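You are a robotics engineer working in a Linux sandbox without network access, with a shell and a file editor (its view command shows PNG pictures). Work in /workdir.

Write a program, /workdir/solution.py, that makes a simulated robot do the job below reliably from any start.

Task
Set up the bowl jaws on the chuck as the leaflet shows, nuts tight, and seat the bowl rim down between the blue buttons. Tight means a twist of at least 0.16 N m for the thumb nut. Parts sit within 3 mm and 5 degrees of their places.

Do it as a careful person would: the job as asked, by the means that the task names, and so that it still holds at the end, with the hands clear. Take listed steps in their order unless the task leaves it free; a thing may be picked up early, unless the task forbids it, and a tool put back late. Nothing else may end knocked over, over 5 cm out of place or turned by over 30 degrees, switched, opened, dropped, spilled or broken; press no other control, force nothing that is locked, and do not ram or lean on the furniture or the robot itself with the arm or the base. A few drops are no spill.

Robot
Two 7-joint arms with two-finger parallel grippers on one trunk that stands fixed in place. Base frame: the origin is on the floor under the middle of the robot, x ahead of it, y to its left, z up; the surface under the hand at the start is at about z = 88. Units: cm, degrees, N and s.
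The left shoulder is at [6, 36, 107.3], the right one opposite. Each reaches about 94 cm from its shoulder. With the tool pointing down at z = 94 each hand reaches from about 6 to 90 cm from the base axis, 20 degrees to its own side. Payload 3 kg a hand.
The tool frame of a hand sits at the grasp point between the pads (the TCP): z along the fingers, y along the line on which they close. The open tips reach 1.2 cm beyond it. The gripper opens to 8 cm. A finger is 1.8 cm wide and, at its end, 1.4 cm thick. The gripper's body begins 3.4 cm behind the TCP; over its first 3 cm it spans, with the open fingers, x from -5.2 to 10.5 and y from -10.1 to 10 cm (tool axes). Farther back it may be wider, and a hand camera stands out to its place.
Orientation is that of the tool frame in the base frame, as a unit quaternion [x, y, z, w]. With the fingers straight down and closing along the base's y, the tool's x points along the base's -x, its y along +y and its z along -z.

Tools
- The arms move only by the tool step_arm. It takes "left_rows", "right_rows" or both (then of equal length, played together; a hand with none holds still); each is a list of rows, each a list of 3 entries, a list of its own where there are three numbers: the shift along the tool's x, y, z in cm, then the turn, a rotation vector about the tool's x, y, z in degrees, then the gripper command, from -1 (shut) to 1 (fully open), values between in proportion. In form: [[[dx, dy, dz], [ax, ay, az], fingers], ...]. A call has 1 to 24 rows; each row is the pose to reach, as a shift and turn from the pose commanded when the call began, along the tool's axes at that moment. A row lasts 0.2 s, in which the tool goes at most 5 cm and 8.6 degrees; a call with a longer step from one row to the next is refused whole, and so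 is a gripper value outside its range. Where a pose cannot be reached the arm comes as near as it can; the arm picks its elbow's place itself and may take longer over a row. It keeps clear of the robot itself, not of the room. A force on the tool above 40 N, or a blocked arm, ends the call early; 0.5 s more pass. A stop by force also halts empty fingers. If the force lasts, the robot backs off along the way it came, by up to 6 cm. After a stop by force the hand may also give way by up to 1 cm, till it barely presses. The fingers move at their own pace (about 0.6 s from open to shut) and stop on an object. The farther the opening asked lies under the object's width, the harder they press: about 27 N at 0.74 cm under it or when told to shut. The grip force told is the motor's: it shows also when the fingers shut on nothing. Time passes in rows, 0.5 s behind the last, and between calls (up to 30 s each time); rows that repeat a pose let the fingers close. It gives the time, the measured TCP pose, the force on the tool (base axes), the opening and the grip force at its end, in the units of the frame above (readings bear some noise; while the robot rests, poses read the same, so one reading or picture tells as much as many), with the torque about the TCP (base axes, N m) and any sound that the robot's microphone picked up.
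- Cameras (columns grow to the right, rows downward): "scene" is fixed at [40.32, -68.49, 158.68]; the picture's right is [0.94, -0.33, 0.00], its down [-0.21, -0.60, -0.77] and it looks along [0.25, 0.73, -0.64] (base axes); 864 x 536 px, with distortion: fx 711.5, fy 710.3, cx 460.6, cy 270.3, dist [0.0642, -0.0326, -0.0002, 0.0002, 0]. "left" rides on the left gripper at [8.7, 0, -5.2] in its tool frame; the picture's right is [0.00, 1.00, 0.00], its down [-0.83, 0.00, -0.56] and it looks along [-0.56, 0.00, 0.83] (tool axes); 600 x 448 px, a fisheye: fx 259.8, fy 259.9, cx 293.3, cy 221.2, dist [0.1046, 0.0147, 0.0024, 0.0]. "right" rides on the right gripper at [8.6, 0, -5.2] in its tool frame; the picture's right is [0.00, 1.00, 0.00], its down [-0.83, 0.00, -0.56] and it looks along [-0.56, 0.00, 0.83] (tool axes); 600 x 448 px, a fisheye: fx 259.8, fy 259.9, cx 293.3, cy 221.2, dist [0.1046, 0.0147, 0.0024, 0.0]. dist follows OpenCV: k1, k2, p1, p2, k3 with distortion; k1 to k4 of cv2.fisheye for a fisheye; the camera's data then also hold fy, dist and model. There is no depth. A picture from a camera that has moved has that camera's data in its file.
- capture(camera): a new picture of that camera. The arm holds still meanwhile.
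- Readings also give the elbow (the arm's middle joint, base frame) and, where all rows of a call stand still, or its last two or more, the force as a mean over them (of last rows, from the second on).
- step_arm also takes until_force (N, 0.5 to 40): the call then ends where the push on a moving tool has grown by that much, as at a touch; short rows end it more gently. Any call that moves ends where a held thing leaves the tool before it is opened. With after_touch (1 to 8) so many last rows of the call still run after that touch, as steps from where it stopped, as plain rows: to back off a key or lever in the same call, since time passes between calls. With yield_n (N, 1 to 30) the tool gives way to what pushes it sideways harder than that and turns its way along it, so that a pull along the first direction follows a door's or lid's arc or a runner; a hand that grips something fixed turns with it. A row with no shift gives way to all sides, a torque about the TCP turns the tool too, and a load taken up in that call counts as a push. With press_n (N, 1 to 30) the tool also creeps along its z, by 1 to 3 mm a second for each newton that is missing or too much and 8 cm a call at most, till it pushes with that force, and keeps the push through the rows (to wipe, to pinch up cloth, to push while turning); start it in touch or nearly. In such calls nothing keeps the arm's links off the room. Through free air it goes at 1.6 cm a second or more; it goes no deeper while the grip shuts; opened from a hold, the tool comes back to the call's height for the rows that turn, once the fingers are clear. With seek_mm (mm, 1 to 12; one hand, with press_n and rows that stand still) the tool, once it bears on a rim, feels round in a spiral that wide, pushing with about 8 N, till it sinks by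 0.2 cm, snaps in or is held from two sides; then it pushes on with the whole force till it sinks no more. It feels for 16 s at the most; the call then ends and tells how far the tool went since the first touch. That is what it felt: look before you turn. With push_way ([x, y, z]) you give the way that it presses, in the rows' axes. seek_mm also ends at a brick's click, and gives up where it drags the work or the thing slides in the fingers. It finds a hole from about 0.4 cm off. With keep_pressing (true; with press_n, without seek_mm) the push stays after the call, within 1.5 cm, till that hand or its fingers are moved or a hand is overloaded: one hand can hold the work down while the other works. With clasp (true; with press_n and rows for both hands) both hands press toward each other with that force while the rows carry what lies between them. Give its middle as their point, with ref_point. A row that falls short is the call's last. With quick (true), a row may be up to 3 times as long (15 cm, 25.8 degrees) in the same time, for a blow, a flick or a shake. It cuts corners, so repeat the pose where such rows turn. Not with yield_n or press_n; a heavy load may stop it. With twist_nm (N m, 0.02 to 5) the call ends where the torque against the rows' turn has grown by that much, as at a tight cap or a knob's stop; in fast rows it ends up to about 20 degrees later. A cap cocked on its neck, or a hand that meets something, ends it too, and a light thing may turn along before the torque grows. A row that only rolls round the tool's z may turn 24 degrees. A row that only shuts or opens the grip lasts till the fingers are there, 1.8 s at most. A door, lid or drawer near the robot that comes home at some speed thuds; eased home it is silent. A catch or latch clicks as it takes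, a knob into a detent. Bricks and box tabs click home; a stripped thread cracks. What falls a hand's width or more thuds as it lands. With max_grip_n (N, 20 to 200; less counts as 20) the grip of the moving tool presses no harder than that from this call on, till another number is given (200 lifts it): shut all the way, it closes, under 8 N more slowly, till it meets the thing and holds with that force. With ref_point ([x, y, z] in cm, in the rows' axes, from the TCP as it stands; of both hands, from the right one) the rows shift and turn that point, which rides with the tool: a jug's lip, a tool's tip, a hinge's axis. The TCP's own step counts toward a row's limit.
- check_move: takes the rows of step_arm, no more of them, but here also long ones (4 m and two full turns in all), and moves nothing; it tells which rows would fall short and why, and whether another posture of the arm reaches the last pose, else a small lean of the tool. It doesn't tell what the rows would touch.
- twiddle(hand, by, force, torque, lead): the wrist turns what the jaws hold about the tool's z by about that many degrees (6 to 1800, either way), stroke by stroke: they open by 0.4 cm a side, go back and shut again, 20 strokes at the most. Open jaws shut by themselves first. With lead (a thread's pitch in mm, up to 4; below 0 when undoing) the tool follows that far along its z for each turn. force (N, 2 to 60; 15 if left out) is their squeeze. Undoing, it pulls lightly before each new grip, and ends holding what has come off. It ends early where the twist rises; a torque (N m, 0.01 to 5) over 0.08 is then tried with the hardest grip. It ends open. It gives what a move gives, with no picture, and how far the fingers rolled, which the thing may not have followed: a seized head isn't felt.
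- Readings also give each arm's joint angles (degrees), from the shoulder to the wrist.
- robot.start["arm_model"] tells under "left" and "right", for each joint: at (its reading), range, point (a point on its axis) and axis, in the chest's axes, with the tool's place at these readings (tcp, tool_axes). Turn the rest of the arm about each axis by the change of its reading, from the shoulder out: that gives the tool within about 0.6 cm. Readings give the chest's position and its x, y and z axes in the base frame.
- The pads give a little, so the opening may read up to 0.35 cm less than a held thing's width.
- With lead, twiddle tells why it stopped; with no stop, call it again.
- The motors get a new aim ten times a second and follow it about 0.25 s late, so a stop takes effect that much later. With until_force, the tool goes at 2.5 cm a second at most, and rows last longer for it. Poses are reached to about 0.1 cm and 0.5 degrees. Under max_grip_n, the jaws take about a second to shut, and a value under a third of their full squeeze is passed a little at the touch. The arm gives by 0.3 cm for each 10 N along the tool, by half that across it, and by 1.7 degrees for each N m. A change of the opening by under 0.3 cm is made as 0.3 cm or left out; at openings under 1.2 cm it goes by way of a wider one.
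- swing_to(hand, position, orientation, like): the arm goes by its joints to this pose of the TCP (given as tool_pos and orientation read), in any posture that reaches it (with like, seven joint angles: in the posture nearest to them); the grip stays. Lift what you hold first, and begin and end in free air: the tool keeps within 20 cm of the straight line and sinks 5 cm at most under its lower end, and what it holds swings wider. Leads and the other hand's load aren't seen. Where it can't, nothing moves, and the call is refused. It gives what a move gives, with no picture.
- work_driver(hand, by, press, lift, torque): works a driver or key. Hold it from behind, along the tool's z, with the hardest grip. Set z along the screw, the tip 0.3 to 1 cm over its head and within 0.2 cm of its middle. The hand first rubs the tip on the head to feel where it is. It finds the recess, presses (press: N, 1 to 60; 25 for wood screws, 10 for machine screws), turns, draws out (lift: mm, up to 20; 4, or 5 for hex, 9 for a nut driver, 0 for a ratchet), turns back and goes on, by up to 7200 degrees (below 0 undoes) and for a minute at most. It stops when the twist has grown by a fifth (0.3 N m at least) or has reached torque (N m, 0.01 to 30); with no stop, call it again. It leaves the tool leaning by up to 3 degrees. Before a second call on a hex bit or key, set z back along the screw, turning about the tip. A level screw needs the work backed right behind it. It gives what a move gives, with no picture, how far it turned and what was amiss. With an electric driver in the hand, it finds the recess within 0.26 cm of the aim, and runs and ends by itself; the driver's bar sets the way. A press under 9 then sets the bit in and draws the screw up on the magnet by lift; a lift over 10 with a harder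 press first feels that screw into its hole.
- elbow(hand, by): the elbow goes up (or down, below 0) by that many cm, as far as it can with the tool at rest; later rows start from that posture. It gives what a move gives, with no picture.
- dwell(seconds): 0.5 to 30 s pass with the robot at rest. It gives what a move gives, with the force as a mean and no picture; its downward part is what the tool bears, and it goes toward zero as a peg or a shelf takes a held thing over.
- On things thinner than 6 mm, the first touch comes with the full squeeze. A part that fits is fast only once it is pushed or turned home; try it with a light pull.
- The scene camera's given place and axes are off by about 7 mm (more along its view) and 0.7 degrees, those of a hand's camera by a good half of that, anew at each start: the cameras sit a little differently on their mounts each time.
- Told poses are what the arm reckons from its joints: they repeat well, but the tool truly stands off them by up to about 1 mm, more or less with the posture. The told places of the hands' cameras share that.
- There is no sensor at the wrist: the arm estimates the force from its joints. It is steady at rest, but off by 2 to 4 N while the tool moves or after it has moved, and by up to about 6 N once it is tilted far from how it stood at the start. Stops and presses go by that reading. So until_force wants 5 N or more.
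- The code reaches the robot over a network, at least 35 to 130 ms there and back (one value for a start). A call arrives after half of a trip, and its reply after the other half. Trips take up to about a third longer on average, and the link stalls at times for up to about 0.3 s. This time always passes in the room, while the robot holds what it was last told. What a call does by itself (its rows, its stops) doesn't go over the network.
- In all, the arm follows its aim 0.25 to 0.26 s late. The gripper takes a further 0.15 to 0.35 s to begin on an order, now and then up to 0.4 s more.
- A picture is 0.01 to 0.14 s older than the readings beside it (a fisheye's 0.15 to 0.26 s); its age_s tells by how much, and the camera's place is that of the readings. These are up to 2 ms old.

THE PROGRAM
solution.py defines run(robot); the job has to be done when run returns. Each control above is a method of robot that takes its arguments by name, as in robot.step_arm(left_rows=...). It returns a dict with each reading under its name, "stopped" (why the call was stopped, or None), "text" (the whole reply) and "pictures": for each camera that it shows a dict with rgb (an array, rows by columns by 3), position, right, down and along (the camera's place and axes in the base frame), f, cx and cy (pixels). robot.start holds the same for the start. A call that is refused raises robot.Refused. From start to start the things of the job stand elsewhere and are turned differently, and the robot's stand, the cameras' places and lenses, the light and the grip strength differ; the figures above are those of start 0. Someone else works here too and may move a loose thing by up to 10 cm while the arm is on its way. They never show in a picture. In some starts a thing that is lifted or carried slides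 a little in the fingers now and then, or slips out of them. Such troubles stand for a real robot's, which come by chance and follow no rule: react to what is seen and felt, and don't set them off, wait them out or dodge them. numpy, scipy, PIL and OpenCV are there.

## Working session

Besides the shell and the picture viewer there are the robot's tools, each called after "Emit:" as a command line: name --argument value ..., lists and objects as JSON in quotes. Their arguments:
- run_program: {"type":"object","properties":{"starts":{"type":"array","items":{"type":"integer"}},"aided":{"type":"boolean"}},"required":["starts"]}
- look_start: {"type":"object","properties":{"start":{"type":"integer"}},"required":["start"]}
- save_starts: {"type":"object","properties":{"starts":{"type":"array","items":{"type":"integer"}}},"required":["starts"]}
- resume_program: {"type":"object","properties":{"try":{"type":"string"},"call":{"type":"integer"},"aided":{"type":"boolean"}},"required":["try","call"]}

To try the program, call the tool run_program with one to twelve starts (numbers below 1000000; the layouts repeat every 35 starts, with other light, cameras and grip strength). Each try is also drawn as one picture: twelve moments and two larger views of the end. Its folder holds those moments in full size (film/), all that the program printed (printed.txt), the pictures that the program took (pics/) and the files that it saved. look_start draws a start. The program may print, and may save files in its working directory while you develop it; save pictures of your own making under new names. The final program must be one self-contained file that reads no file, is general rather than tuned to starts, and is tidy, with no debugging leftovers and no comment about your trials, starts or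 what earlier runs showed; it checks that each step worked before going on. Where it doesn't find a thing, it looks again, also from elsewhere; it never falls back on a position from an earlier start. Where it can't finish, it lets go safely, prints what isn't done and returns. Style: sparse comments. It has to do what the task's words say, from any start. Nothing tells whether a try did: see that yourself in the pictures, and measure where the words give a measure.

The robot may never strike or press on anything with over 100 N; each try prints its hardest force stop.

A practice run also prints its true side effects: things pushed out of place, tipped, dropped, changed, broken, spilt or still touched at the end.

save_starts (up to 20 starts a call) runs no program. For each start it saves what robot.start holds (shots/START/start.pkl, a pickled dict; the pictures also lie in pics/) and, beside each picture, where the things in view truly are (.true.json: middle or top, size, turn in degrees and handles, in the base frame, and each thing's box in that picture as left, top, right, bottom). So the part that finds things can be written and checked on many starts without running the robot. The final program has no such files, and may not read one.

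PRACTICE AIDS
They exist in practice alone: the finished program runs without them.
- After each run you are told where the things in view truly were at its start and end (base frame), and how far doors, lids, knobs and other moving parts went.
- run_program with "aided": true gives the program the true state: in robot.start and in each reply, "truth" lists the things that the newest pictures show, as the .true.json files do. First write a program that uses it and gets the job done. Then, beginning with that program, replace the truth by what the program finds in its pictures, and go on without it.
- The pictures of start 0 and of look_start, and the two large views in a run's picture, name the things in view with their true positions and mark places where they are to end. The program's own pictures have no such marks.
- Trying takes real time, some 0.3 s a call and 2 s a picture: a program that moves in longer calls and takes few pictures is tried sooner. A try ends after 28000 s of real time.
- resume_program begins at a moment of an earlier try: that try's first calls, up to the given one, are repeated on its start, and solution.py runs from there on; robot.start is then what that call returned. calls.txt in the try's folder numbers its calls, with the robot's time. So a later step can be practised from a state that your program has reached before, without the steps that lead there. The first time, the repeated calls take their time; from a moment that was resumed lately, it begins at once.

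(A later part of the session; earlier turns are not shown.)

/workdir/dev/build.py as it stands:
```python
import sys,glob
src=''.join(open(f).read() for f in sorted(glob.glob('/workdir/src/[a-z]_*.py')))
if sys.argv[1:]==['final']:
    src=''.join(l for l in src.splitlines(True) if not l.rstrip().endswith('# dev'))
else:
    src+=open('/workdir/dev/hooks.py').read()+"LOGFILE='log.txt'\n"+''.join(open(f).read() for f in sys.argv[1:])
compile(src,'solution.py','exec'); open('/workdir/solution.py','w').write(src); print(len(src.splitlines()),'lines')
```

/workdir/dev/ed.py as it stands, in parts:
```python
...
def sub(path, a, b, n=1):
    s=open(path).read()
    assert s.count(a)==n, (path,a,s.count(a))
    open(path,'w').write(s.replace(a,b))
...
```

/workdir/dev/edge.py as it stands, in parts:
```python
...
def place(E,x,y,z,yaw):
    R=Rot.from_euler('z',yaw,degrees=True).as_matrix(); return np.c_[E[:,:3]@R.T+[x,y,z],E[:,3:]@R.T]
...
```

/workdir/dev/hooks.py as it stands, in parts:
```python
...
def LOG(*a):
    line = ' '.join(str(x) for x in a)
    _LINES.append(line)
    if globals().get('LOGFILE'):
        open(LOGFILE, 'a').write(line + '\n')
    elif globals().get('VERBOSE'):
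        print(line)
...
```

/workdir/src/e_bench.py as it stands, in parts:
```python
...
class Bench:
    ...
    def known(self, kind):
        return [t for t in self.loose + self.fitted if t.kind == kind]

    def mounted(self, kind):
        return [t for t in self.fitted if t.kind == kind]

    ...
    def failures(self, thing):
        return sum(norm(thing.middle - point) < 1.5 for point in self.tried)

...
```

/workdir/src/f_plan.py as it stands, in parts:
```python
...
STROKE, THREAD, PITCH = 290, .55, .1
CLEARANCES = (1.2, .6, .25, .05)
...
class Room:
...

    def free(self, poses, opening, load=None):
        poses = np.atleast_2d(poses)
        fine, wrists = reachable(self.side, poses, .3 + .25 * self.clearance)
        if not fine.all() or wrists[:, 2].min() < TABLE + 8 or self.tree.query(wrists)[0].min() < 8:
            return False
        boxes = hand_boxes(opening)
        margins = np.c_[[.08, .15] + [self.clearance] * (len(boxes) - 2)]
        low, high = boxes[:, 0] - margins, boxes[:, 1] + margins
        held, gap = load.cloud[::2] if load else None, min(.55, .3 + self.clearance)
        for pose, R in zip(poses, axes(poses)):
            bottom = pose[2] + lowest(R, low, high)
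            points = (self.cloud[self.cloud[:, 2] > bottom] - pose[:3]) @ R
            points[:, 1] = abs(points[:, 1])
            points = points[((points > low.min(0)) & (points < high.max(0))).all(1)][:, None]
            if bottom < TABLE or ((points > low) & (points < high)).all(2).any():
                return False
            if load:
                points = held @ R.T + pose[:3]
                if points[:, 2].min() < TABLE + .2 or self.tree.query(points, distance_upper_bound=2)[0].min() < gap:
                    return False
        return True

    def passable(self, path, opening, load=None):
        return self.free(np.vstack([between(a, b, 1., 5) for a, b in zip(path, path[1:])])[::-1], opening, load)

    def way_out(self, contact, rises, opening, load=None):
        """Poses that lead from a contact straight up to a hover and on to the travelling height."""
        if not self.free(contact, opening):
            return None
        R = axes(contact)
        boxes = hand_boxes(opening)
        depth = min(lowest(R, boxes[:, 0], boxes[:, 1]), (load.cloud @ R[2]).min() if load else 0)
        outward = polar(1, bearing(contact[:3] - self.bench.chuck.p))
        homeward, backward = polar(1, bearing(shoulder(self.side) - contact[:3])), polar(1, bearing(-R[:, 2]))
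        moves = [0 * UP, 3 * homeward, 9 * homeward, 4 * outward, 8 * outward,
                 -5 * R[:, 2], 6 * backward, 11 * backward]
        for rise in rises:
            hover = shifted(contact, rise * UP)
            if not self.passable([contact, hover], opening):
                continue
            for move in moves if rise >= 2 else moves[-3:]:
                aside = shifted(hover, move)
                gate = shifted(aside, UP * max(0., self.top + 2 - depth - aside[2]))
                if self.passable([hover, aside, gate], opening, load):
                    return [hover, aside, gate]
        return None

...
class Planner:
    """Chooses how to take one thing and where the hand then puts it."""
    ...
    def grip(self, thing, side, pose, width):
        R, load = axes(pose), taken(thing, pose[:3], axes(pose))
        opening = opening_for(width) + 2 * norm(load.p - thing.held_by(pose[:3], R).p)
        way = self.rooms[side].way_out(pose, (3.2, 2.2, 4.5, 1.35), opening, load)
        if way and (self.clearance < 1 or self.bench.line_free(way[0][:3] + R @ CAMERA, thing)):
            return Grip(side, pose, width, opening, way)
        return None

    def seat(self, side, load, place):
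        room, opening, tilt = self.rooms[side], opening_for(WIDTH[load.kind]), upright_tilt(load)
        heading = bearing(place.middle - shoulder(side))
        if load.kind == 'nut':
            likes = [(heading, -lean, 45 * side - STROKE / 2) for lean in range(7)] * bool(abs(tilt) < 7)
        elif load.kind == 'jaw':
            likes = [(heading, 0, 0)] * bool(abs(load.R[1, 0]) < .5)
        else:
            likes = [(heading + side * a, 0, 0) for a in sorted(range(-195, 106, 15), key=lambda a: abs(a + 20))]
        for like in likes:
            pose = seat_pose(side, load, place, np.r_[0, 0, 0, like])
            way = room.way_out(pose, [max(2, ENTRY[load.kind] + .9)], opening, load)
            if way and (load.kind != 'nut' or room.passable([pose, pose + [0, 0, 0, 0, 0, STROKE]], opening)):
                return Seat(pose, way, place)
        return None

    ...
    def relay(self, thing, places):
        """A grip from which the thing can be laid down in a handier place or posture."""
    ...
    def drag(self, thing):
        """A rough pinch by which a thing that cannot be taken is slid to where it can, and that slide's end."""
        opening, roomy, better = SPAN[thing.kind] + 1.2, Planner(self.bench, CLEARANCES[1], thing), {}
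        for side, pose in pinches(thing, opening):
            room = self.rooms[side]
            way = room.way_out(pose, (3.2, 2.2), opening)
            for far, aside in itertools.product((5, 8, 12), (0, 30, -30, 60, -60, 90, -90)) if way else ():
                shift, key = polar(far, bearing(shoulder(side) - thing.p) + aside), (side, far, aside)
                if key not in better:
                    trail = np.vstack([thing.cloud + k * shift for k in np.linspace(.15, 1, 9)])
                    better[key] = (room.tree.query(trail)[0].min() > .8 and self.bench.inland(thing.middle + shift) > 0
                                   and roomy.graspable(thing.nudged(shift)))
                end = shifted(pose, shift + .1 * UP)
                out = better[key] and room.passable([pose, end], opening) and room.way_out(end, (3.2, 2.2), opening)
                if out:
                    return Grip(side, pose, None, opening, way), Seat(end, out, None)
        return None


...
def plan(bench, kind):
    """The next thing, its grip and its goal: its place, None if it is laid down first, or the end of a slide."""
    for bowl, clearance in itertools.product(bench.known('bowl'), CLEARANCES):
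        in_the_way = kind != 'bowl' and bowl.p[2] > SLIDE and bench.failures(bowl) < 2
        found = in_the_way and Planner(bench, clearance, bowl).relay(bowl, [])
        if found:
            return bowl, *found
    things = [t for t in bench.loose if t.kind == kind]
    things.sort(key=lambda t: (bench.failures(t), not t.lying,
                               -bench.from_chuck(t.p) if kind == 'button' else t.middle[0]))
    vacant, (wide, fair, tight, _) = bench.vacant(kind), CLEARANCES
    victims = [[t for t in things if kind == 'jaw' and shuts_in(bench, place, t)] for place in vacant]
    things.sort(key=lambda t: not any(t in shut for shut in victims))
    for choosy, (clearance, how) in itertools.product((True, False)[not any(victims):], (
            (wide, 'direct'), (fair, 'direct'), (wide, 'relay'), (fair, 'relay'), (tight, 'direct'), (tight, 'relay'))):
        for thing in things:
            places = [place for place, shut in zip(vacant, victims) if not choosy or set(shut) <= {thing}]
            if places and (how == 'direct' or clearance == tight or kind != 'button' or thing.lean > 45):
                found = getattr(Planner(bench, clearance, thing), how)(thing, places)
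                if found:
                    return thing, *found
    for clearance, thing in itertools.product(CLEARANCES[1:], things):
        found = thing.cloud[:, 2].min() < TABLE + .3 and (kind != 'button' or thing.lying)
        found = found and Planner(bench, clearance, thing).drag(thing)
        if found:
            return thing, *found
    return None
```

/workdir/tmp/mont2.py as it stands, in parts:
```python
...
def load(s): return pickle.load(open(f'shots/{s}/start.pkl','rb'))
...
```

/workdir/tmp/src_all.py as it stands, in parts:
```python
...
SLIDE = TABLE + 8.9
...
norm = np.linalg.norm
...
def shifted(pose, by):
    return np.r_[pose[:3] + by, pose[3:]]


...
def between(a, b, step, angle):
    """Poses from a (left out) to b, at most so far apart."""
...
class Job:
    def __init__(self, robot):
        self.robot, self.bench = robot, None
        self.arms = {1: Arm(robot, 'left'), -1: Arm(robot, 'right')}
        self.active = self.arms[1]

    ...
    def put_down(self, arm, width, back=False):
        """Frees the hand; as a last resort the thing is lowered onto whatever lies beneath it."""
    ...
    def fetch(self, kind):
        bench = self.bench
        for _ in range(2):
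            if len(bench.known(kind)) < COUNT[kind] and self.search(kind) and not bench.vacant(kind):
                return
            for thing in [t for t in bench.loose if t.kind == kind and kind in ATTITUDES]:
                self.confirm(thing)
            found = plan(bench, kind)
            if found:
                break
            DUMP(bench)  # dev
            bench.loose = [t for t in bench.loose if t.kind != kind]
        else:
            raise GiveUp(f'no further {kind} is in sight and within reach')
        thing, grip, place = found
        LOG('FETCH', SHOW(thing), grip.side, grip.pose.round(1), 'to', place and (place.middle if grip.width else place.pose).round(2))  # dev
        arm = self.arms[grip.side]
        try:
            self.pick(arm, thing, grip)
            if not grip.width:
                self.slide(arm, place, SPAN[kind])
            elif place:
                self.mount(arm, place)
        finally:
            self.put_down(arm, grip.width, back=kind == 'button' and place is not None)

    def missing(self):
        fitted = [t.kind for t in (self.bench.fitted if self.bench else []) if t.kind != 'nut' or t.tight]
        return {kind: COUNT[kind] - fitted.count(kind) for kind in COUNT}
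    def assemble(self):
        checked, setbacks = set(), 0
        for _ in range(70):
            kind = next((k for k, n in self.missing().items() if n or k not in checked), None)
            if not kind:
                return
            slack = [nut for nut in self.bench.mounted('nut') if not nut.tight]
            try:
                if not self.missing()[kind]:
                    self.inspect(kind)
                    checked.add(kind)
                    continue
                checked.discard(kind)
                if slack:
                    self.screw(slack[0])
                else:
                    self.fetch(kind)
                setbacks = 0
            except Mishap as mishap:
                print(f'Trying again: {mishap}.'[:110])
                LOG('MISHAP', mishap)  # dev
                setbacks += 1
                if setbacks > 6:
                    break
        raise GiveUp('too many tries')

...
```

```bash
cd /workdir && cat dev/ed.py && python - <<'EOF'
import sys; sys.path.insert(0,'dev')
from ed import *
sub(F, """    for bowl, clearance in itertools.product(bench.known('bowl'), CLEARANCES):
        in_the_way = kind != 'bowl' and bowl.p[2] > SLIDE and bench.failures(bowl) < 2
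        found = in_the_way and Planner(bench, clearance, bowl).relay(bowl, [])
        if found:
            return bowl, *found
""", """    for bowl in bench.known('bowl'):
        if bowl.p[2] > SLIDE:  # askew on the chuck, or in the way there: it goes back to the table first
            grips = (Planner(bench, clearance, bowl).relay(bowl, []) for clearance in CLEARANCES)
            found = bench.failures(bowl) < 5 and next(filter(None, grips), None)
            return (bowl, *found) if found else None
""")
sub(G, """            self.put_down(arm, grip.width, back=kind == 'button' and place is not None)
""", """            self.put_down(arm, grip.width, back=kind == 'button' and place is not None)
        if thing.kind == 'bowl' and not place:
            self.checked.discard('button')
""")
sub(G, "self.robot, self.bench = robot, None\n", "self.robot, self.bench, self.checked = robot, None, set()\n")
sub(G, """        checked, setbacks = set(), 0
""", """        checked, setbacks = self.checked, 0
""")
EOF
cat > tmp/hfault.py <<'EOF'

_insert, _sits = Job.insert, Job.sits
_state = {'perch': 0, 'flag': None}
def insert(self, arm, pose):
    if arm.load.kind == 'bowl' and not _state['perch']:
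        _state['perch'] = 1
        _insert(self, arm, shifted(pose, [.7, .5, 0]))
        LOG('INJECT perch')
        return True
    return _insert(self, arm, pose)
def sits(self, views, place, share=.8):
    r = _sits(self, views, place, share)
    if place.kind == 'button' and r and self.bench.mounted('bowl') and _state['flag'] is None:
        _state['flag'] = True
        LOG('INJECT flag')
        return False
    return r
Job.insert, Job.sits = insert, sits
EOF
python dev/build.py tmp/hfault.py
```

```text
A,B,C,D,E,F,G=['/workdir/src/%s.py'%n for n in 'a_shapes b_vision c_find d_arm e_bench f_plan g_job'.split()]
def sub(path, a, b, n=1):
    s=open(path).read()
    assert s.count(a)==n, (path,a,s.count(a))
    open(path,'w').write(s.replace(a,b))
def span(path, a, b, new):
    s=open(path).read()
    i=s.index(a); j=s.index(b,i)
    open(path,'w').write(s[:i]+new+s[j:])
1559 lines
```

Emit:
run_program --starts '[50,172,170,44]'

```text
start 50: the program ran to its end; ended at 1692 s after 831 calls; force stops 0; side effects: none; picture: runs/042_start50/film.png
truly, at the start (base frame, cm): flat jaw middle [65.5, 50.6, 89.0], turned -87.0 degrees; flat jaw middle [68.4, 30.8, 89.0], turned -75.0 degrees; flat jaw middle [92.1, 51.4, 89.0], turned -91.0 degrees; flat jaw middle [94.3, 37.1, 89.0], turned -95.0 degrees; jaw button middle [63.9, 4.9, 90.0], turned 179.0 degrees; jaw button middle [63.9, 0.1, 90.0], turned 179.0 degrees; jaw button middle [63.8, -4.7, 90.0], turned 179.0 degrees; jaw button middle [63.8, -9.5, 90.0], turned 179.0 degrees; jaw button middle [68.7, 4.9, 90.0], turned 179.0 degrees; jaw button middle [68.7, 0.1, 90.0], turned 179.0 degrees; jaw button middle [68.6, -4.7, 90.0], turned 179.0 degrees; jaw button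 middle [68.6, -9.5, 90.0], turned 179.0 degrees; upturned cherry bowl middle [80.6, -10.2, 91.6], turned -177.0 degrees; thumb nut middle [69.3, -17.4, 88.6], turned 81.0 degrees; thumb nut middle [66.3, -24.0, 88.6], turned 164.0 degrees; thumb nut middle [73.9, -22.3, 88.6], turned -161.0 degrees
truly, at the end (base frame, cm): flat jaw middle [81.9, 15.0, 97.9], turned 1.0 degrees; flat jaw middle [75.6, 21.2, 97.9], turned 89.0 degrees; flat jaw middle [75.6, 8.7, 97.9], turned -89.0 degrees; flat jaw middle [69.3, 14.9, 97.9], turned -180.0 degrees; jaw button middle [67.7, 11.6, 98.2], turned -122.0 degrees; jaw button middle [67.6, 18.2, 98.2], turned 129.0 degrees; jaw button middle [72.4, 23.0, 98.2], turned -128.0 degrees; jaw button middle [72.3, 7.0, 98.2], turned -143.0 degrees; jaw button middle [79.0, 7.1, 98.2], turned 133.0 degrees; jaw button middle [83.7, 11.7, 98.2], turned 32.0 degrees; upturned cherry bowl middle [75.8, 15.0, 101.3], turned 147.0 degrees
Jaws, nuts, buttons and bowl are in place.

start 172: the program ran to its end; ended at 1607 s after 793 calls; force stops 0; side effects: none; picture: runs/042_start172/film.png
truly, at the start (base frame, cm): flat jaw middle [63.0, 45.7, 89.0], turned -92.0 degrees; flat jaw middle [61.4, 33.4, 89.0], turned -89.0 degrees; flat jaw middle [81.4, 44.5, 89.0], turned -80.0 degrees; flat jaw middle [85.5, 30.6, 89.0], turned -85.0 degrees; jaw button middle [55.2, -3.1, 90.0], turned 178.0 degrees; jaw button middle [55.0, -7.9, 90.0], turned 178.0 degrees; jaw button middle [54.8, -12.7, 90.0], turned 178.0 degrees; jaw button middle [54.6, -17.5, 90.0], turned 178.0 degrees; jaw button middle [60.0, -3.3, 90.0], turned 178.0 degrees; jaw button middle [59.8, -8.1, 90.0], turned 178.0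 degrees; jaw button middle [59.6, -12.9, 90.0], turned 178.0 degrees; jaw button middle [59.4, -17.7, 90.0], turned 178.0 degrees; upturned cherry bowl middle [73.3, -8.7, 91.6], turned -164.0 degrees; thumb nut middle [64.4, -29.4, 88.6], turned 160.0 degrees; thumb nut middle [81.2, -21.6, 88.6], turned 160.0 degrees; thumb nut middle [79.5, -30.8, 88.6], turned -144.0 degrees
truly, at the end (base frame, cm): flat jaw middle [70.6, 16.3, 97.9], turned 90.0 degrees; flat jaw middle [76.9, 10.0, 97.9], turned 0.0 degrees; flat jaw middle [70.6, 3.6, 97.9], turned -90.0 degrees; flat jaw middle [64.3, 10.0, 97.9], turned 180.0 degrees; jaw button middle [62.6, 6.7, 98.2], turned 155.0 degrees; jaw button middle [62.6, 13.3, 98.2], turned -160.0 degrees; jaw button middle [67.3, 18.0, 98.2], turned -148.0 degrees; jaw button middle [67.2, 2.0, 98.2], turned 173.0 degrees; jaw button middle [73.8, 2.0, 98.2], turned -158.0 degrees; jaw button middle [78.6, 6.7, 98.2], turned -175.0 degrees; jaw button middle [78.6, 13.3, 98.2], turned -130.0 degrees; upturned cherry bowl middle [70.6, 10.0, 101.3], turned -152.0 degrees
Jaws, nuts, buttons and bowl are in place.

start 170: the program ran to its end; ended at 1471 s after 738 calls; force stops 0; side effects: none; picture: runs/042_start170/film.png
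truly, at the start (base frame, cm): flat jaw middle [63.5, 51.6, 89.0], turned -84.0 degrees; flat jaw middle [62.7, 32.7, 89.0], turned -180.0 degrees; flat jaw middle [84.7, 49.6, 89.0], turned -88.0 degrees; flat jaw middle [82.4, 35.7, 89.0], turned -87.0 degrees; jaw button middle [54.6, 2.9, 90.0], turned -169.0 degrees; jaw button middle [55.6, -1.8, 90.0], turned -169.0 degrees; jaw button middle [56.5, -6.5, 90.0], turned -169.0 degrees; jaw button middle [57.5, -11.3, 90.0], turned -169.0 degrees; jaw button middle [59.3, 3.8, 90.0], turned -169.0 degrees; jaw button middle [60.3, -0.9, 90.0], turned -169.0 degrees; jaw button middle [61.2, -5.6, 90.0], turned -169.0 degrees; jaw button middle [62.2, -10.3, 90.0], turned -169.0 degrees; upturned cherry bowl middle [77.5, -2.5, 91.6], turned 171.0 degrees; thumb nut middle [68.1, -21.0, 88.6], turned -154.0 degrees; thumb nut middle [75.6, -17.6, 88.6], turned -144.0 degrees; thumb nut middle [76.6, -24.7, 88.6], turned 48.0 degrees
truly, at the end (base frame, cm): flat jaw middle [76.9, 14.9, 97.9], turned -1.0 degrees; flat jaw middle [70.6, 21.2, 97.9], turned 89.0 degrees; flat jaw middle [64.3, 15.0, 97.9], turned 179.0 degrees; flat jaw middle [70.6, 8.6, 97.9], turned -89.0 degrees; jaw button middle [62.7, 18.3, 98.2], turned 160.0 degrees; jaw button middle [73.9, 7.0, 98.2], turned -127.0 degrees; jaw button middle [67.4, 23.0, 98.2], turned -133.0 degrees; jaw button middle [62.6, 11.7, 98.2], turned -112.0 degrees; jaw button middle [67.3, 6.9, 98.2], turned 91.0 degrees; jaw button middle [78.5, 11.6, 98.2], turned -135.0 degrees; upturned cherry bowl middle [70.6, 14.9, 101.3], turned 167.0 degrees
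Jaws, nuts, buttons and bowl are in place.

start 44: the program ran to its end; ended at 1404 s after 678 calls; force stops 0; side effects: none; picture: runs/042_start44/film.png
truly, at the start (base frame, cm): flat jaw middle [63.9, 39.3, 89.0], turned -87.0 degrees; flat jaw middle [62.5, 19.4, 89.0], turned -96.0 degrees; flat jaw middle [86.3, 40.2, 89.0], turned -101.0 degrees; flat jaw middle [83.8, 23.1, 89.0], turned -84.0 degrees; jaw button middle [58.7, -7.6, 90.0], turned 166.0 degrees; jaw button middle [57.6, -12.2, 90.0], turned 166.0 degrees; jaw button middle [56.5, -16.9, 90.0], turned 166.0 degrees; jaw button middle [53.9, -25.0, 88.9], turned 168.0 degrees; jaw button middle [63.4, -8.7, 90.0], turned 166.0 degrees; jaw button middle [62.3, -13.4, 90.0], turned 166.0 degrees; jaw button middle [61.1, -18.0, 90.0], turned 166.0 degrees; jaw button middle [60.0, -22.7, 90.0], turned 166.0 degrees; upturned cherry bowl middle [75.7, -18.5, 91.6], turned 176.0 degrees; thumb nut middle [68.1, -31.6, 88.6], turned -46.0 degrees; thumb nut middle [70.2, -36.3, 88.6], turned 175.0 degrees; thumb nut middle [77.1, -36.4, 88.6], turned -164.0 degrees
truly, at the end (base frame, cm): flat jaw middle [70.6, 11.3, 97.9], turned 90.0 degrees; flat jaw middle [76.9, 5.0, 97.9], turned 0.0 degrees; flat jaw middle [64.3, 5.0, 97.9], turned 180.0 degrees; flat jaw middle [70.6, -1.3, 97.9], turned -90.0 degrees; jaw button middle [62.6, 1.8, 98.2], turned 165.0 degrees; jaw button middle [62.6, 8.4, 98.2], turned -145.0 degrees; jaw button middle [67.3, 13.0, 98.2], turned -158.0 degrees; jaw button middle [67.2, -2.9, 98.2], turned -145.0 degrees; jaw button middle [73.8, -3.0, 98.2], turned -153.0 degrees; jaw button middle [78.6, 1.7, 98.2], turned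 -177.0 degrees; upturned cherry bowl middle [70.5, 5.0, 101.3], turned -66.0 degrees
truly, parts that move: top far drawer unit drawer slides from 0 (shut) to 445 (open) mm: 0 at the start, 0 to 0 on the way, 0 at the end
Jaws, nuts, buttons and bowl are in place.
```

```bash
cd /workdir && python dev/sum.py 042; for d in runs/042*; do echo == $d; awk '/FETCH bowl/{f=1} f' $d/log.txt | grep -E 'FETCH|INJECT|MISHAP|depth|in hand|sits bowl' | cut -c1-120 | sed 's/yaw=[-0-9.]* //' | head -40; done
```

```text
042_start170 n10 n9 nu> n11 nu> n11 bo:d1.75 [a bowl did not stay in its place] bo> boL9
042_start172 n16 n13 nu> n10 nu> n10 bo:d1.46 [a bowl did not stay in its place] bo> boL5
042_start44 n9 n8 n8 nu> n8 buL90 bo:d1.8 [a bowl did not stay in its place] bo> boL8
042_start50 ja:d3.58 ja> [a jaw moved] ja> nu> n10 nu> n10 nu> n11 nu> n10 bu:hand(-0.09,0.24,-0.0;0.89,0.89) bu:d0.54 bu:hand(-0.14,0.29,-0.0;0.94,0.94) bo:d1.53 [a bowl did not stay in its place] bo> boL8 [a bowl moved]
== runs/042_start170
FETCH bowl p=[77.5  -2.55 88.  ] lean=0.0 s=0.74 -1 [ 77.5  -2.5  95.7  50.  -15.    0. ] to [ 70.6   14.88 101.
  in hand [-0.04  0.02 -0.06] tilt 0.1 0.64 0.64
  depth 1.75
INJECT perch
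  sits bowl p=[70.48 14.74 97.72] lean=1.7 s=0.16 [-0.16 -0.05  0.02]
MISHAP a bowl did not stay in its place
FETCH bowl p=[71.44 15.43 98.83] lean=9.0 s=0.67 1 [ 70.9  15.2 106.3 -40.    0.    0. ] to None
  in hand [-0.01  0.12 -0.12] tilt -0.0 0.5 0.54
FETCH bowl p=[64.54 32.89 88.  ] lean=0.0 s=0.00 1 [ 64.5  32.9  95.6 -20.    0.    0. ] to [ 70.6   14.88 101.
  in hand [-0.03 -0.05 -0.06] tilt 0.7 0.64 0.65
  depth 0.06
  sits bowl p=[70.64 14.77 97.7 ] lean=0.5 s=0.66 [ 0.02 -0.09  0.  ]
  sits bowl p=[70.63 14.82 97.73] lean=0.5 s=0.60 [ 0.01 -0.07  0.03]
INJECT flag
== runs/042_start172
FETCH bowl p=[73.28 -8.7  88.  ] lean=0.0 s=0.59 -1 [73.3 -8.7 95.7 50.  -8.   0. ] to [ 70.48   9.98 101.3 ]
  in hand [-0.02  0.09 -0.03] tilt -0.1 0.59 0.59
  depth 1.46
INJECT perch
  sits bowl p=[70.81 10.5  98.04] lean=3.6 s=0.28 [0.24 0.31 0.33]
MISHAP a bowl did not stay in its place
FETCH bowl p=[70.88 10.52 98.69] lean=5.6 s=0.55 1 [ 70.7  10.3 106.2 -40.    0.    0. ] to None
  in hand [-0.    0.02 -0.06] tilt 1.6 0.23 0.26
FETCH bowl p=[64.61 28.   88.  ] lean=0.0 s=0.00 1 [ 64.6  28.   95.6 -30.    0.    0. ] to [ 70.48   9.98 101.
  in hand [ 0.03 -0.02 -0.05] tilt 0.6 0.63 0.65
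  depth 0.03
  sits bowl p=[70.54  9.96 97.66] lean=0.4 s=0.63 [ 0.03  0.   -0.04]
  sits bowl p=[70.5   9.99 97.71] lean=0.6 s=0.55 [-0.01 -0.01  0.01]
INJECT flag
== runs/042_start44
FETCH bowl p=[ 75.58 -18.49  88.  ] lean=0.0 s=0.64 -1 [ 75.6 -18.5  95.7  30.    8.    0. ] to [ 70.47   4.98 1
  in hand [-0.02  0.03 -0.09] tilt 1.1 0.64 0.64
  depth 1.8
INJECT perch
  sits bowl p=[70.75  5.38 97.78] lean=2.7 s=0.31 [0.25 0.24 0.07]
MISHAP a bowl did not stay in its place
FETCH bowl p=[71.33  5.6  98.79] lean=8.0 s=0.60 1 [ 70.8   5.5 106.3 -50.    0.    0. ] to None
  in hand [-0.01  0.05 -0.03] tilt 1.4 0.27 0.29
FETCH bowl p=[64.44 22.93 88.  ] lean=0.0 s=0.00 1 [ 64.4  22.9  95.6 -30.    0.    0. ] to [ 70.47   4.98 101.
  in hand [-0.   -0.   -0.02] tilt 0.6 0.66 0.66
  depth -0.0
  sits bowl p=[70.49  4.96 97.65] lean=0.4 s=0.66 [-0.01 -0.01 -0.05]
  sits bowl p=[70.44  4.99 97.71] lean=0.5 s=0.59 [-0.06 -0.    0.01]
INJECT flag
== runs/042_start50
FETCH bowl p=[ 80.77 -10.21  88.  ] lean=0.0 s=0.63 1 [ 80.8 -10.2  95.8 -50.  -28.    0. ] to [ 75.7   14.89 10
  in hand [-0.06  0.05  0.06] tilt -1.8 0.59 0.68
  depth 1.53
INJECT perch
  sits bowl p=[75.56 14.89 97.8 ] lean=0.8 s=0.24 [-0.16 -0.04  0.1 ]
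MISHAP a bowl did not stay in its place
FETCH bowl p=[76.44 15.59 98.81] lean=8.5 s=0.46 1 [ 75.9  15.5 106.3 -40.    0.    0. ] to None
  in hand [-0.    0.04  0.09] tilt 1.1 0.31 0.33
FETCH bowl p=[65.49 44.84 88.  ] lean=0.0 s=0.00 1 [ 65.5  44.8  95.6 -10.    0.    0. ] to [ 75.7   14.89 101.3
MISHAP a bowl is not where it was
FETCH bowl p=[65.82 44.14 88.  ] lean=0.0 s=0.62 1 [65.8 44.1 95.6 30.   0.   0. ] to [ 75.7   14.89 101.3 ]
  in hand [-0.    0.07  0.02] tilt 1.0 0.64 0.64
  depth -0.0
  sits bowl p=[75.89 14.89 97.63] lean=0.5 s=0.64 [ 0.18  0.02 -0.07]
  sits bowl p=[75.84 14.9  97.66] lean=0.6 s=0.60 [ 0.11 -0.01 -0.04]
INJECT flag
```

```bash
cd /workdir && for d in runs/042_start170 runs/042_start50; do echo == $d; awk '/INJECT flag/{f=1} f' $d/log.txt | grep -v '^ *[lr] ' | cut -c1-110 | sed 's/yaw=[-0-9.]* //' | head -32; done; grep -n -B12 'FETCH.*None' runs/042_start50/log.txt | grep -E 'depth|FETCH|in hand' | head -8 | cut -c1-150
```

```text
== runs/042_start170
INJECT flag
  sits button p=[67.3  22.88 97.51] lean=1.2 s=0.98 [-0.06  0.03 -0.19]
  sits button p=[62.61 18.28 97.68] lean=0.2 s=0.85 [-0.07  0.03 -0.02]
  sits button p=[67.26  6.83 97.75] lean=0.9 s=0.91 [-0.04 -0.1   0.05]
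  sits button p=[62.51 11.64 97.44] lean=0.1 s=0.99 [-0.07 -0.02 -0.26]
    view 85 left
    view 86 left
    view 87 left
  sits button p=[67.3  22.85 97.52] lean=1.5 s=0.99 [-0.06 -0.   -0.18]
  sits button p=[62.59 18.29 97.65] lean=0.2 s=0.86 [-0.09  0.04 -0.05]
  sits button p=[67.26  6.82 97.7 ] lean=0.8 s=0.92 [-0.03 -0.11  0.  ]
  sits button p=[62.51 11.65 97.42] lean=0.3 s=0.99 [-0.07 -0.02 -0.28]
  sits button p=[74.01 22.75 97.64] lean=1.2 s=0.97 [ 0.04 -0.01 -0.06]
    view 88 left
    view 89 left
  sits button p=[67.3  22.9  97.52] lean=1.1 s=0.99 [-0.07  0.04 -0.18]
  sits button p=[62.58 18.31 97.65] lean=0.4 s=0.87 [-0.1   0.05 -0.05]
  sits button p=[67.25  6.82 97.72] lean=0.3 s=0.92 [-0.04 -0.11  0.02]
  sits button p=[62.5  11.65 97.44] lean=0.3 s=1.00 [-0.09 -0.01 -0.26]
  sits button p=[74.   22.78 97.57] lean=0.8 s=0.97 [ 0.05  0.03 -0.13]
  unwind left 1469.6 [-14.7, -40.7, -1.8, 136.8, -1.3, 83.8, -16.1] 
== runs/042_start50
INJECT flag
  sits button p=[72.34 22.82 97.27] lean=1.8 s=0.98 [-0.06  0.02 -0.43]
  sits button p=[67.66 18.25 97.59] lean=1.6 s=0.86 [-0.08  0.07 -0.12]
  sits button p=[67.73 11.56 97.22] lean=0.2 s=1.00 [-0.05 -0.01 -0.48]
  sits button p=[72.41  6.86 97.58] lean=1.4 s=0.91 [-0.01 -0.08 -0.12]
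    view 96 left
    view 97 left
    view 98 left
  sits button p=[72.35 22.79 97.28] lean=2.1 s=0.98 [-0.05 -0.01 -0.42]
  sits button p=[67.69 18.26 97.63] lean=1.8 s=0.87 [-0.05  0.08 -0.07]
  sits button p=[67.75 11.58 97.24] lean=0.3 s=1.01 [-0.03  0.01 -0.46]
  sits button p=[72.44  6.89 97.6 ] lean=1.3 s=0.92 [ 0.02 -0.05 -0.1 ]
  sits button p=[79.12 22.72 97.41] lean=2.4 s=0.93 [ 0.1  -0.02 -0.29]
    view 99 left
    view 100 left
  sits button p=[72.35 22.76 97.29] lean=2.2 s=0.97 [-0.05 -0.03 -0.41]
  sits button p=[67.67 18.25 97.63] lean=1.8 s=0.88 [-0.07  0.07 -0.07]
  sits button p=[67.73 11.57 97.25] lean=0.1 s=1.00 [-0.05 -0.   -0.45]
  sits button p=[72.42  6.86 97.59] lean=1.5 s=0.91 [ 0.01 -0.08 -0.11]
  sits button p=[79.11 22.69 97.43] lean=2.8 s=0.94 [ 0.08 -0.04 -0.27]
  unwind left 1690.5 [-14.9, -40.6, -1.7, 136.7, -1.2, 83.9, -16.3] 
89-  in hand [-0.   -0.05 -0.09] tilt -0.2 0.39 0.39
93-  depth 0.17
99:FETCH jaw p=[92.3  57.54 88.  ] yaw=-91.6 lean=0.0 s=0.37 1 [ 92.2  54.1  90.5  -1.6 -28.    0. ] to None
141-  in hand [0.   0.02 0.01] tilt 0.1 0.42 0.42
145-  depth -0.06
151:FETCH jaw p=[94.91 43.24 88.  ] yaw=-95.1 lean=0.0 s=0.39 1 [ 94.6  39.9  90.5  -5.1 -28.    0. ] to None
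209:FETCH nut p=[ 66.43 -24.08  88.  ] yaw=0.0 lean=0.0 s=0.83 -1 [ 66.4 -24.1  89.5  30.    8.    0. ] to None
348:FETCH nut p=[ 69.42 -17.41  88.  ] yaw=0.0 lean=0.0 s=0.81 -1 [ 69.4 -17.4  89.5  40.    8.    0. ] to None
```

```bash
cd /workdir && cat > tmp/hfault.py <<'EOF'

_sits = Job.sits
_state = {'flag': None}
def sits(self, views, place, share=.8):
    r = _sits(self, views, place, share)
    if place.kind == 'button' and r:
        if self.bench.mounted('bowl') and _state['flag'] is None:
            _state['flag'] = place.p
            LOG('INJECT flag')
        if self.bench.mounted('bowl') and _state['flag'] is not False and norm(place.p - _state['flag']) < 1:
            return False
        if _state['flag'] is not None and not self.bench.mounted('bowl'):
            _state['flag'] = False
    return r
Job.sits = sits
EOF
python dev/build.py tmp/hfault.py
```

```text
1556 lines
```

Emit:
run_program --starts '[50,172]'

```text
start 50: the program ran to its end; ended at 1706 s after 842 calls; force stops 2, the hardest at 47 N; side effects: none; picture: runs/043_start50/film.png
truly, at the start (base frame, cm): flat jaw middle [65.5, 50.6, 89.0], turned -87.0 degrees; flat jaw middle [68.4, 30.8, 89.0], turned -75.0 degrees; flat jaw middle [92.1, 51.4, 89.0], turned -91.0 degrees; flat jaw middle [94.3, 37.1, 89.0], turned -95.0 degrees; jaw button middle [63.9, 4.9, 90.0], turned 179.0 degrees; jaw button middle [63.9, 0.1, 90.0], turned 179.0 degrees; jaw button middle [63.8, -4.7, 90.0], turned 179.0 degrees; jaw button middle [63.8, -9.5, 90.0], turned 179.0 degrees; jaw button middle [68.7, 4.9, 90.0], turned 179.0 degrees; jaw button middle [68.7, 0.1, 90.0], turned 179.0 degrees; jaw button middle [68.6, -4.7, 90.0], turned 179.0 degrees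; jaw button middle [68.6, -9.5, 90.0], turned 179.0 degrees; upturned cherry bowl middle [80.6, -10.2, 91.6], turned -177.0 degrees; thumb nut middle [69.3, -17.4, 88.6], turned 81.0 degrees; thumb nut middle [66.3, -24.0, 88.6], turned 164.0 degrees; thumb nut middle [73.9, -22.3, 88.6], turned -161.0 degrees
truly, at the end (base frame, cm): flat jaw middle [81.9, 15.0, 97.9], turned 1.0 degrees; flat jaw middle [75.7, 21.2, 97.9], turned 90.0 degrees; flat jaw middle [75.6, 8.7, 97.9], turned -89.0 degrees; flat jaw middle [69.3, 15.0, 97.9], turned 180.0 degrees; jaw button middle [67.6, 11.7, 98.2], turned -122.0 degrees; jaw button middle [67.7, 18.4, 98.2], turned 129.0 degrees; jaw button middle [72.3, 22.9, 98.2], turned -136.0 degrees; jaw button middle [72.3, 6.9, 98.2], turned -149.0 degrees; jaw button middle [79.0, 7.1, 98.2], turned 174.0 degrees; jaw button middle [83.6, 11.7, 98.2], turned 127.0 degrees; upturned cherry bowl middle [75.6, 15.1, 101.3], turned 173.0 degrees
Jaws, nuts, buttons and bowl are in place.

start 172: the program ran to its end; ended at 1563 s after 766 calls; force stops 0; side effects: none; picture: runs/043_start172/film.png
truly, at the start (base frame, cm): flat jaw middle [63.0, 45.7, 89.0], turned -92.0 degrees; flat jaw middle [61.4, 33.4, 89.0], turned -89.0 degrees; flat jaw middle [81.4, 44.5, 89.0], turned -80.0 degrees; flat jaw middle [85.5, 30.6, 89.0], turned -85.0 degrees; jaw button middle [55.2, -3.1, 90.0], turned 178.0 degrees; jaw button middle [55.0, -7.9, 90.0], turned 178.0 degrees; jaw button middle [54.8, -12.7, 90.0], turned 178.0 degrees; jaw button middle [54.6, -17.5, 90.0], turned 178.0 degrees; jaw button middle [60.0, -3.3, 90.0], turned 178.0 degrees; jaw button middle [59.8, -8.1, 90.0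], turned 178.0 degrees; jaw button middle [59.6, -12.9, 90.0], turned 178.0 degrees; jaw button middle [59.4, -17.7, 90.0], turned 178.0 degrees; upturned cherry bowl middle [73.3, -8.7, 91.6], turned -164.0 degrees; thumb nut middle [64.4, -29.4, 88.6], turned 160.0 degrees; thumb nut middle [81.2, -21.6, 88.6], turned 160.0 degrees; thumb nut middle [79.5, -30.8, 88.6], turned -144.0 degrees
truly, at the end (base frame, cm): flat jaw middle [70.6, 16.3, 97.9], turned 90.0 degrees; flat jaw middle [76.9, 9.9, 97.9], turned 0.0 degrees; flat jaw middle [70.6, 3.6, 97.9], turned -90.0 degrees; flat jaw middle [64.3, 10.0, 97.9], turned 180.0 degrees; jaw button middle [62.6, 6.7, 98.2], turned 156.0 degrees; jaw button middle [62.6, 13.3, 98.2], turned -161.0 degrees; jaw button middle [67.3, 17.9, 98.2], turned -144.0 degrees; jaw button middle [67.3, 2.0, 98.2], turned 173.0 degrees; jaw button middle [73.8, 2.0, 98.2], turned -159.0 degrees; jaw button middle [78.6, 6.6, 98.2], turned -170.0 degrees; jaw button middle [78.5, 13.2, 98.2], turned -130.0 degrees; upturned cherry bowl middle [70.6, 9.9, 101.3], turned -153.0 degrees
Jaws, nuts, buttons and bowl are in place.
```

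```bash
cd /workdir && python dev/sum.py 043; grep -n -B6 -A3 'passed its limit' runs/043_start50/log.txt | cut -c1-230 | head -40
```

```text
043_start172 n10 n10 nu> n10 nu> n11 bu:hand(-0.01,0.28,-0.0;0.95,0.95) bu:hand(-0.01,0.34,-0.0;0.96,0.96) bu:d0.79 bo> buL3 bo:hand(0.02,0.39,0.8;0.62,0.63)
043_start50 ja:d3.38 ja> ja> nu> n10 nu> n11 nu> n11 nu> n10 F40@1459.4 [STl force on the tool passed its limit] F40@1468.3 [STl force on the tool passed its limit] bo> buL2
937-    l 1447.7 6 [ 67.7   11.65 101.42 -51.53  22.02  -0.27] {} err [ 0.02  0.05 -0.01] [-0.3  0.1 -0.1] F [-1.0, -0.1, -0.5] J [ 19  38   8  70 -14  93 -23] w 2.88 
938-    view 74 left
939-  sits button p=[67.76 11.6  97.54] yaw=-0.0 lean=1.4 s=0.98 [ 0.02 -0.02 -0.16]
940-FETCH button p=[68.77  4.82 89.5 ] yaw=0.0 lean=0.0 s=0.85 1 [  68.8    4.8   91.3 -130.    28.     0. ] to [72.39  6.96 98.62]
941-    l 1453.4 8 [ 67.75  11.64 104.82 -51.53  22.02   0.  ] {} err [ 0.02  0.06 -0.02] [-0.4  0.1  0.1] F [-1.6, -0.3, 0.1] J [ 20  37   8  66 -14  97 -24] w 2.88 
942-    l 1457.2 16 [  66.08    6.16  104.93 -130.     28.      0.  ] {} err [-0.02  0.   -0.  ] [0.2 0.3 0.6] F [-2.0, -0.6, 1.2] J [ 19  22  16  96 -38  66 -80] w 2.88 
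943:    l 1459.4 12 [  68.77    4.82   95.83 -130.     28.      0.  ] {} err [-2.5   1.23  2.46] [-1.3  1.4 -0.6] F [-4.7, -1.4, 3.9] J [ 20  26  15 100 -43  58 -73] w 2.86 stopped in row 9 (left hand): the force on the tool passe
944:MISHAP stopped in row 9 (left hand): the force on the tool passed its limit at 45 N (the readings are from after the stop); the commanded pose is now the measured one
945-FETCH button p=[68.77  4.82 89.5 ] yaw=0.0 lean=0.0 s=0.85 1 [  68.8    4.8   91.3 -130.    28.     0. ] to [72.39  6.96 98.62]
946-    l 1465.2 8 [  66.08    6.16  104.93 -130.     28.      0.  ] {} err [ 0.03  0.03 -0.13] [ 0.3  0.1 -0.2] F [-1.6, -1.5, -0.1] J [ 19  22  16  95 -38  66 -79] w 2.88 
947-    l 1466.2 2 [  66.08    6.16  104.93 -130.     28.      0.  ] {} err [ 0.04  0.03 -0.13] [ 0.3  0.1 -0.2] F [-1.6, -1.6, 0.0] J [ 19  22  16  95 -38  66 -79] w 2.88 
948:    l 1468.3 12 [  68.77    4.82   95.83 -130.     28.      0.  ] {} err [-2.51  1.26  2.45] [-1.4  1.3 -1. ] F [-3.3, -1.1, 4.3] J [ 20  26  15 100 -43  58 -72] w 2.86 stopped in row 8 (left hand): the force on the tool passe
949:MISHAP stopped in row 8 (left hand): the force on the tool passed its limit at 47 N (the readings are from after the stop); the commanded pose is now the measured one
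950-FETCH button p=[68.77  4.82 89.5 ] yaw=0.0 lean=0.0 s=0.85 1 [  68.8    4.8   91.3 -130.    34.     0. ] to [72.39  6.96 98.62]
951-    l 1474.2 8 [  66.08    6.16  104.93 -130.     28.      0.  ] {} err [ 0.09  0.12 -0.02] [ 0.  -0.  -0.1] F [-2.0, -0.4, -1.1] J [ 19  22  16  96 -38  66 -79] w 2.86 
952-    l 1476.0 6 [  60.71    8.83  104.95 -130.     34.      0.  ] {} err [0.09 0.06 0.02] [ 0.  -0.5  0.1] F [-2.4, -1.1, 1.4] J [ 20  12  16 110 -42  63 -74] w 2.86 
```

```bash
cd /workdir && ls runs/043_start50 runs/043_start50/film | head -40; sed -n 952,960p runs/043_start50/log.txt | cut -c1-200; grep -n 'FETCH button' runs/042_start50/log.txt | cut -c1-140;  grep -n 'FETCH button' runs/043_start50/log.txt | cut -c1-140; grep -n '145[0-9]\.\|146[0-9]\.' runs/043_start50/calls.txt | cut -c1-200
```

```text
runs/043_start50:
calls.txt
film
film.png
log.txt
pics
printed.txt
solution.py
v000.pkl
v001.pkl
v002.pkl
v003.pkl
v004.pkl
v005.pkl
v006.pkl
v007.pkl
v008.pkl
v009.pkl
v010.pkl
v011.pkl
v012.pkl
v013.pkl
v014.pkl
v015.pkl
v016.pkl
v017.pkl
v018.pkl
v019.pkl
v020.pkl
v021.pkl
v022.pkl
v023.pkl
v024.pkl
v025.pkl
v026.pkl
v027.pkl
v028.pkl
v029.pkl
v030.pkl
v031.pkl
    l 1476.0 6 [  60.71    8.83  104.95 -130.     34.      0.  ] {} err [0.09 0.06 0.02] [ 0.  -0.5  0.1] F [-2.4, -1.1, 1.4] J [ 20  12  16 110 -42  63 -74] w 2.86 
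    l 1480.0 17 [  68.77    4.82   94.55 -130.     34.      0.  ] {} err [ 0.02  0.14 -0.08] [ 0.2 -0.   0.1] F [-2.5, -1.0, 0.2] J [ 22  34  13  92 -49  61 -69] w 2.86 
    view 75 left
    l 1483.0 12 [  68.77    4.82   91.35 -130.     34.      0.  ] {'until_force': 12} err [-0.03 -0.06  0.06] [ 0.2 -0.   0.1] F [-1.6, -1.4, 2.7] J [ 23  37  13  92 -50  59 -67] w 2.86 
    l 1484.2 1 [  68.77    4.82   91.35 -130.     34.      0.  ] {} err [-0.03 -0.06  0.05] [ 0.2 -0.   0.1] F [-1.6, -1.5, 2.6] J [ 23  37  13  92 -50  59 -67] w 1.66 
    l 1486.2 7 [  68.77    4.82   94.55 -130.     34.      0.  ] {} err [-0.04 -0.04  0.04] [ 0.2 -0.   0.1] F [-2.4, -0.2, -0.6] J [ 23  34  13  92 -49  61 -69] w 1.66 
    l 1490.3 17 [  60.71    8.83  104.95 -130.     34.      0.  ] {} err [0.03 0.03 0.06] [ 0.2 -0.   0.1] F [-2.2, -2.0, -1.2] J [ 20  12  16 110 -42  63 -73] w 1.66 
    l 1492.9 10 [ 72.38   6.89 105.   -98.63  33.96   0.  ] {} err [-0.   -0.03  0.03] [ 0.1 -0.3  0.2] F [-1.5, -0.7, 0.7] J [ 27  47  10  54 -37  96 -63] w 1.66 
    l 1494.7 6 [ 72.38   6.89 101.6  -98.63  33.96   0.  ] {} err [-0.01 -0.    0.03] [ 0.1 -0.3  0.2] F [-1.7, -1.4, 1.1] J [ 26  47  10  58 -37  92 -60] w 1.66 
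794:FETCH button p=[63.87 -9.51 89.5 ] yaw=0.0 lean=0.0 s=0.89 1 [ 63.9  -9.5  91.1 -60.    0.    0. ] to [79.   22.77 98.62]
815:FETCH button p=[68.67 -9.56 89.5 ] yaw=0.0 lean=0.0 s=0.92 1 [ 68.7  -9.6  91.2 -60.   -8.    0. ] to [83.59 18.21 98.62]
837:FETCH button p=[63.92 -4.71 89.5 ] yaw=0.0 lean=0.0 s=0.87 1 [ 63.9  -4.7  91.1 -70.    0.    0. ] to [72.42 22.83 98.62]
859:FETCH button p=[68.72 -4.73 89.5 ] yaw=0.0 lean=0.0 s=0.93 1 [ 68.7  -4.7  91.2 -60.    8.    0. ] to [83.65 11.63 98.62]
881:FETCH button p=[63.96  0.07 89.5 ] yaw=0.0 lean=0.0 s=0.93 1 [64.   0.1 91.  20.   0.   0. ] to [67.74 18.15 98.62]
906:FETCH button p=[68.76  0.03 89.5 ] yaw=0.0 lean=0.0 s=0.94 1 [ 68.8   0.   91.3 -80.   22.    0. ] to [78.98  6.98 98.62]
928:FETCH button p=[64.    4.86 89.5 ] yaw=0.0 lean=0.0 s=0.89 1 [  64.     4.9   91.3 -110.    22.     0. ] to [67.78 11.57 98.62]
952:FETCH button p=[68.79  4.82 89.5 ] yaw=0.0 lean=0.0 s=0.92 1 [  68.8    4.8   91.3 -120.    28.     0. ] to [72.4   6.96 98.62]
787:FETCH button p=[63.82 -9.41 89.5 ] yaw=0.0 lean=0.0 s=0.89 1 [ 63.8  -9.4  91.1 -60.    0.    0. ] to [79.   22.78 98.62]
808:FETCH button p=[68.62 -9.48 89.5 ] yaw=0.0 lean=0.0 s=0.93 1 [ 68.6  -9.5  91.2 -80.    8.    0. ] to [83.58 18.21 98.62]
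830:FETCH button p=[63.88 -4.62 89.5 ] yaw=0.0 lean=0.0 s=0.83 1 [ 63.9  -4.6  91.1 -70.    0.    0. ] to [72.42 22.82 98.62]
852:FETCH button p=[68.67 -4.66 89.5 ] yaw=0.0 lean=0.0 s=0.92 1 [68.7 -4.7 91.2 20.  -8.   0. ] to [83.62 11.63 98.62]
874:FETCH button p=[63.94  0.12 89.5 ] yaw=0.0 lean=0.0 s=0.92 1 [63.9  0.1 91.1 20.   0.   0. ] to [67.76 18.22 98.62]
896:FETCH button p=[68.73  0.07 89.5 ] yaw=0.0 lean=0.0 s=0.90 1 [  68.7    0.1   91.3 -120.    22.     0. ] to [78.97  7.02 98.62]
918:FETCH button p=[64.    4.91 89.5 ] yaw=0.0 lean=0.0 s=0.90 1 [  64.     4.9   91.3 -110.    22.     0. ] to [67.75 11.64 98.62]
940:FETCH button p=[68.77  4.82 89.5 ] yaw=0.0 lean=0.0 s=0.85 1 [  68.8    4.8   91.3 -130.    28.     0. ] to [72.39  6.96 98.62]
945:FETCH button p=[68.77  4.82 89.5 ] yaw=0.0 lean=0.0 s=0.85 1 [  68.8    4.8   91.3 -130.    28.     0. ] to [72.39  6.96 98.62]
950:FETCH button p=[68.77  4.82 89.5 ] yaw=0.0 lean=0.0 s=0.85 1 [  68.8    4.8   91.3 -130.    34.     0. ] to [72.39  6.96 98.62]
1053:FETCH button p=[79.05 22.71 97.64] yaw=0.0 lean=2.3 s=0.89 1 [ 79.   22.7  99.2 -10.    0.    0. ] to [79.   22.78 98.62]
721:721 1453.4 s step_arm
722:722 1457.2 s step_arm
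723:723 1459.4 s step_arm
724:724 1465.2 s step_arm
725:725 1466.2 s step_arm
726:726 1468.3 s step_arm
```

```bash
cd /workdir && cat dev/all.sh; ls dev; python - <<'EOF'
import sys; sys.path.insert(0,'dev')
from ed import *
sub(F, """    def free(self, poses, opening, load=None):
        poses = np.atleast_2d(poses)
""", """    def free(self, poses, opening, load=None, snug=False):
        \"\"\"Whether the hand fits in all these poses; snug lets the fingers come close, as in slow moves.\"\"\"
        poses, berth = np.atleast_2d(poses), 0 if snug else min(.5, self.clearance)
""")
sub(F, "np.c_[[.08, .15] + [self.clearance]", "np.c_[[.08 + berth, .15 + berth] + [self.clearance]")
sub(F, """    def passable(self, path, opening, load=None):
        return self.free(np.vstack([between(a, b, 1., 5) for a, b in zip(path, path[1:])])[::-1], opening, load)
""", """    def passable(self, path, opening, load=None, snug=False):
        return self.free(np.vstack([between(a, b, 1., 5) for a, b in zip(path, path[1:])])[::-1], opening, load, snug)
""")
sub(F, "if not self.free(contact, opening):", "if not self.free(contact, opening, snug=True):")
sub(F, "if not self.passable([contact, hover], opening):", "if not self.passable([contact, hover], opening, snug=True):")
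sub(F, """            if way and (load.kind != 'nut' or room.passable([pose, pose + [0, 0, 0, 0, 0, STROKE]], opening)):
""", """            stroke = [pose, pose + [0, 0, 0, 0, 0, STROKE]]
            if way and (load.kind != 'nut' or room.passable(stroke, opening, snug=True)):
""")
sub(F, """                out = better[key] and room.passable([pose, end], opening) and room.way_out(end, (3.2, 2.2), opening)
""", """                out = better[key] and room.passable([pose, end], opening, snug=True)
                out = out and room.way_out(end, (3.2, 2.2), opening)
""")
EOF
python dev/build.py; ls tmp/*.txt tmp/*.out 2>/dev/null | head -20
```

```text
cd /workdir; rm -f tmp/fail*
(python dev/layouts.py $(seq $((0+${1:-0})) 2 $((34+${1:-0}))) > tmp/l0.txt 2>&1 &  python dev/layouts.py $(seq $((1+${1:-0})) 2 $((34+${1:-0}))) > tmp/l1.txt 2>&1; wait); sort -n tmp/l0.txt tmp/l1.txt | cut -c1-200 > tmp/l.txt
__pycache__
all.sh
ba.py
build.py
ed.py
edge.py
ev.sh
geo.py
hooks.py
inhand.py
jj.sh
kit.py
layouts.py
lg.sh
mot.py
nutlog.py
pairs.py
sheet.py
sum.py
tot.py
truth.py
why.py
1544 lines
tmp/f0.txt
tmp/f13.txt
tmp/f15.txt
tmp/f23.txt
tmp/f28.txt
tmp/f3.txt
tmp/l.txt
tmp/l0.txt
tmp/l1.txt
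tmp/l_old.txt
```

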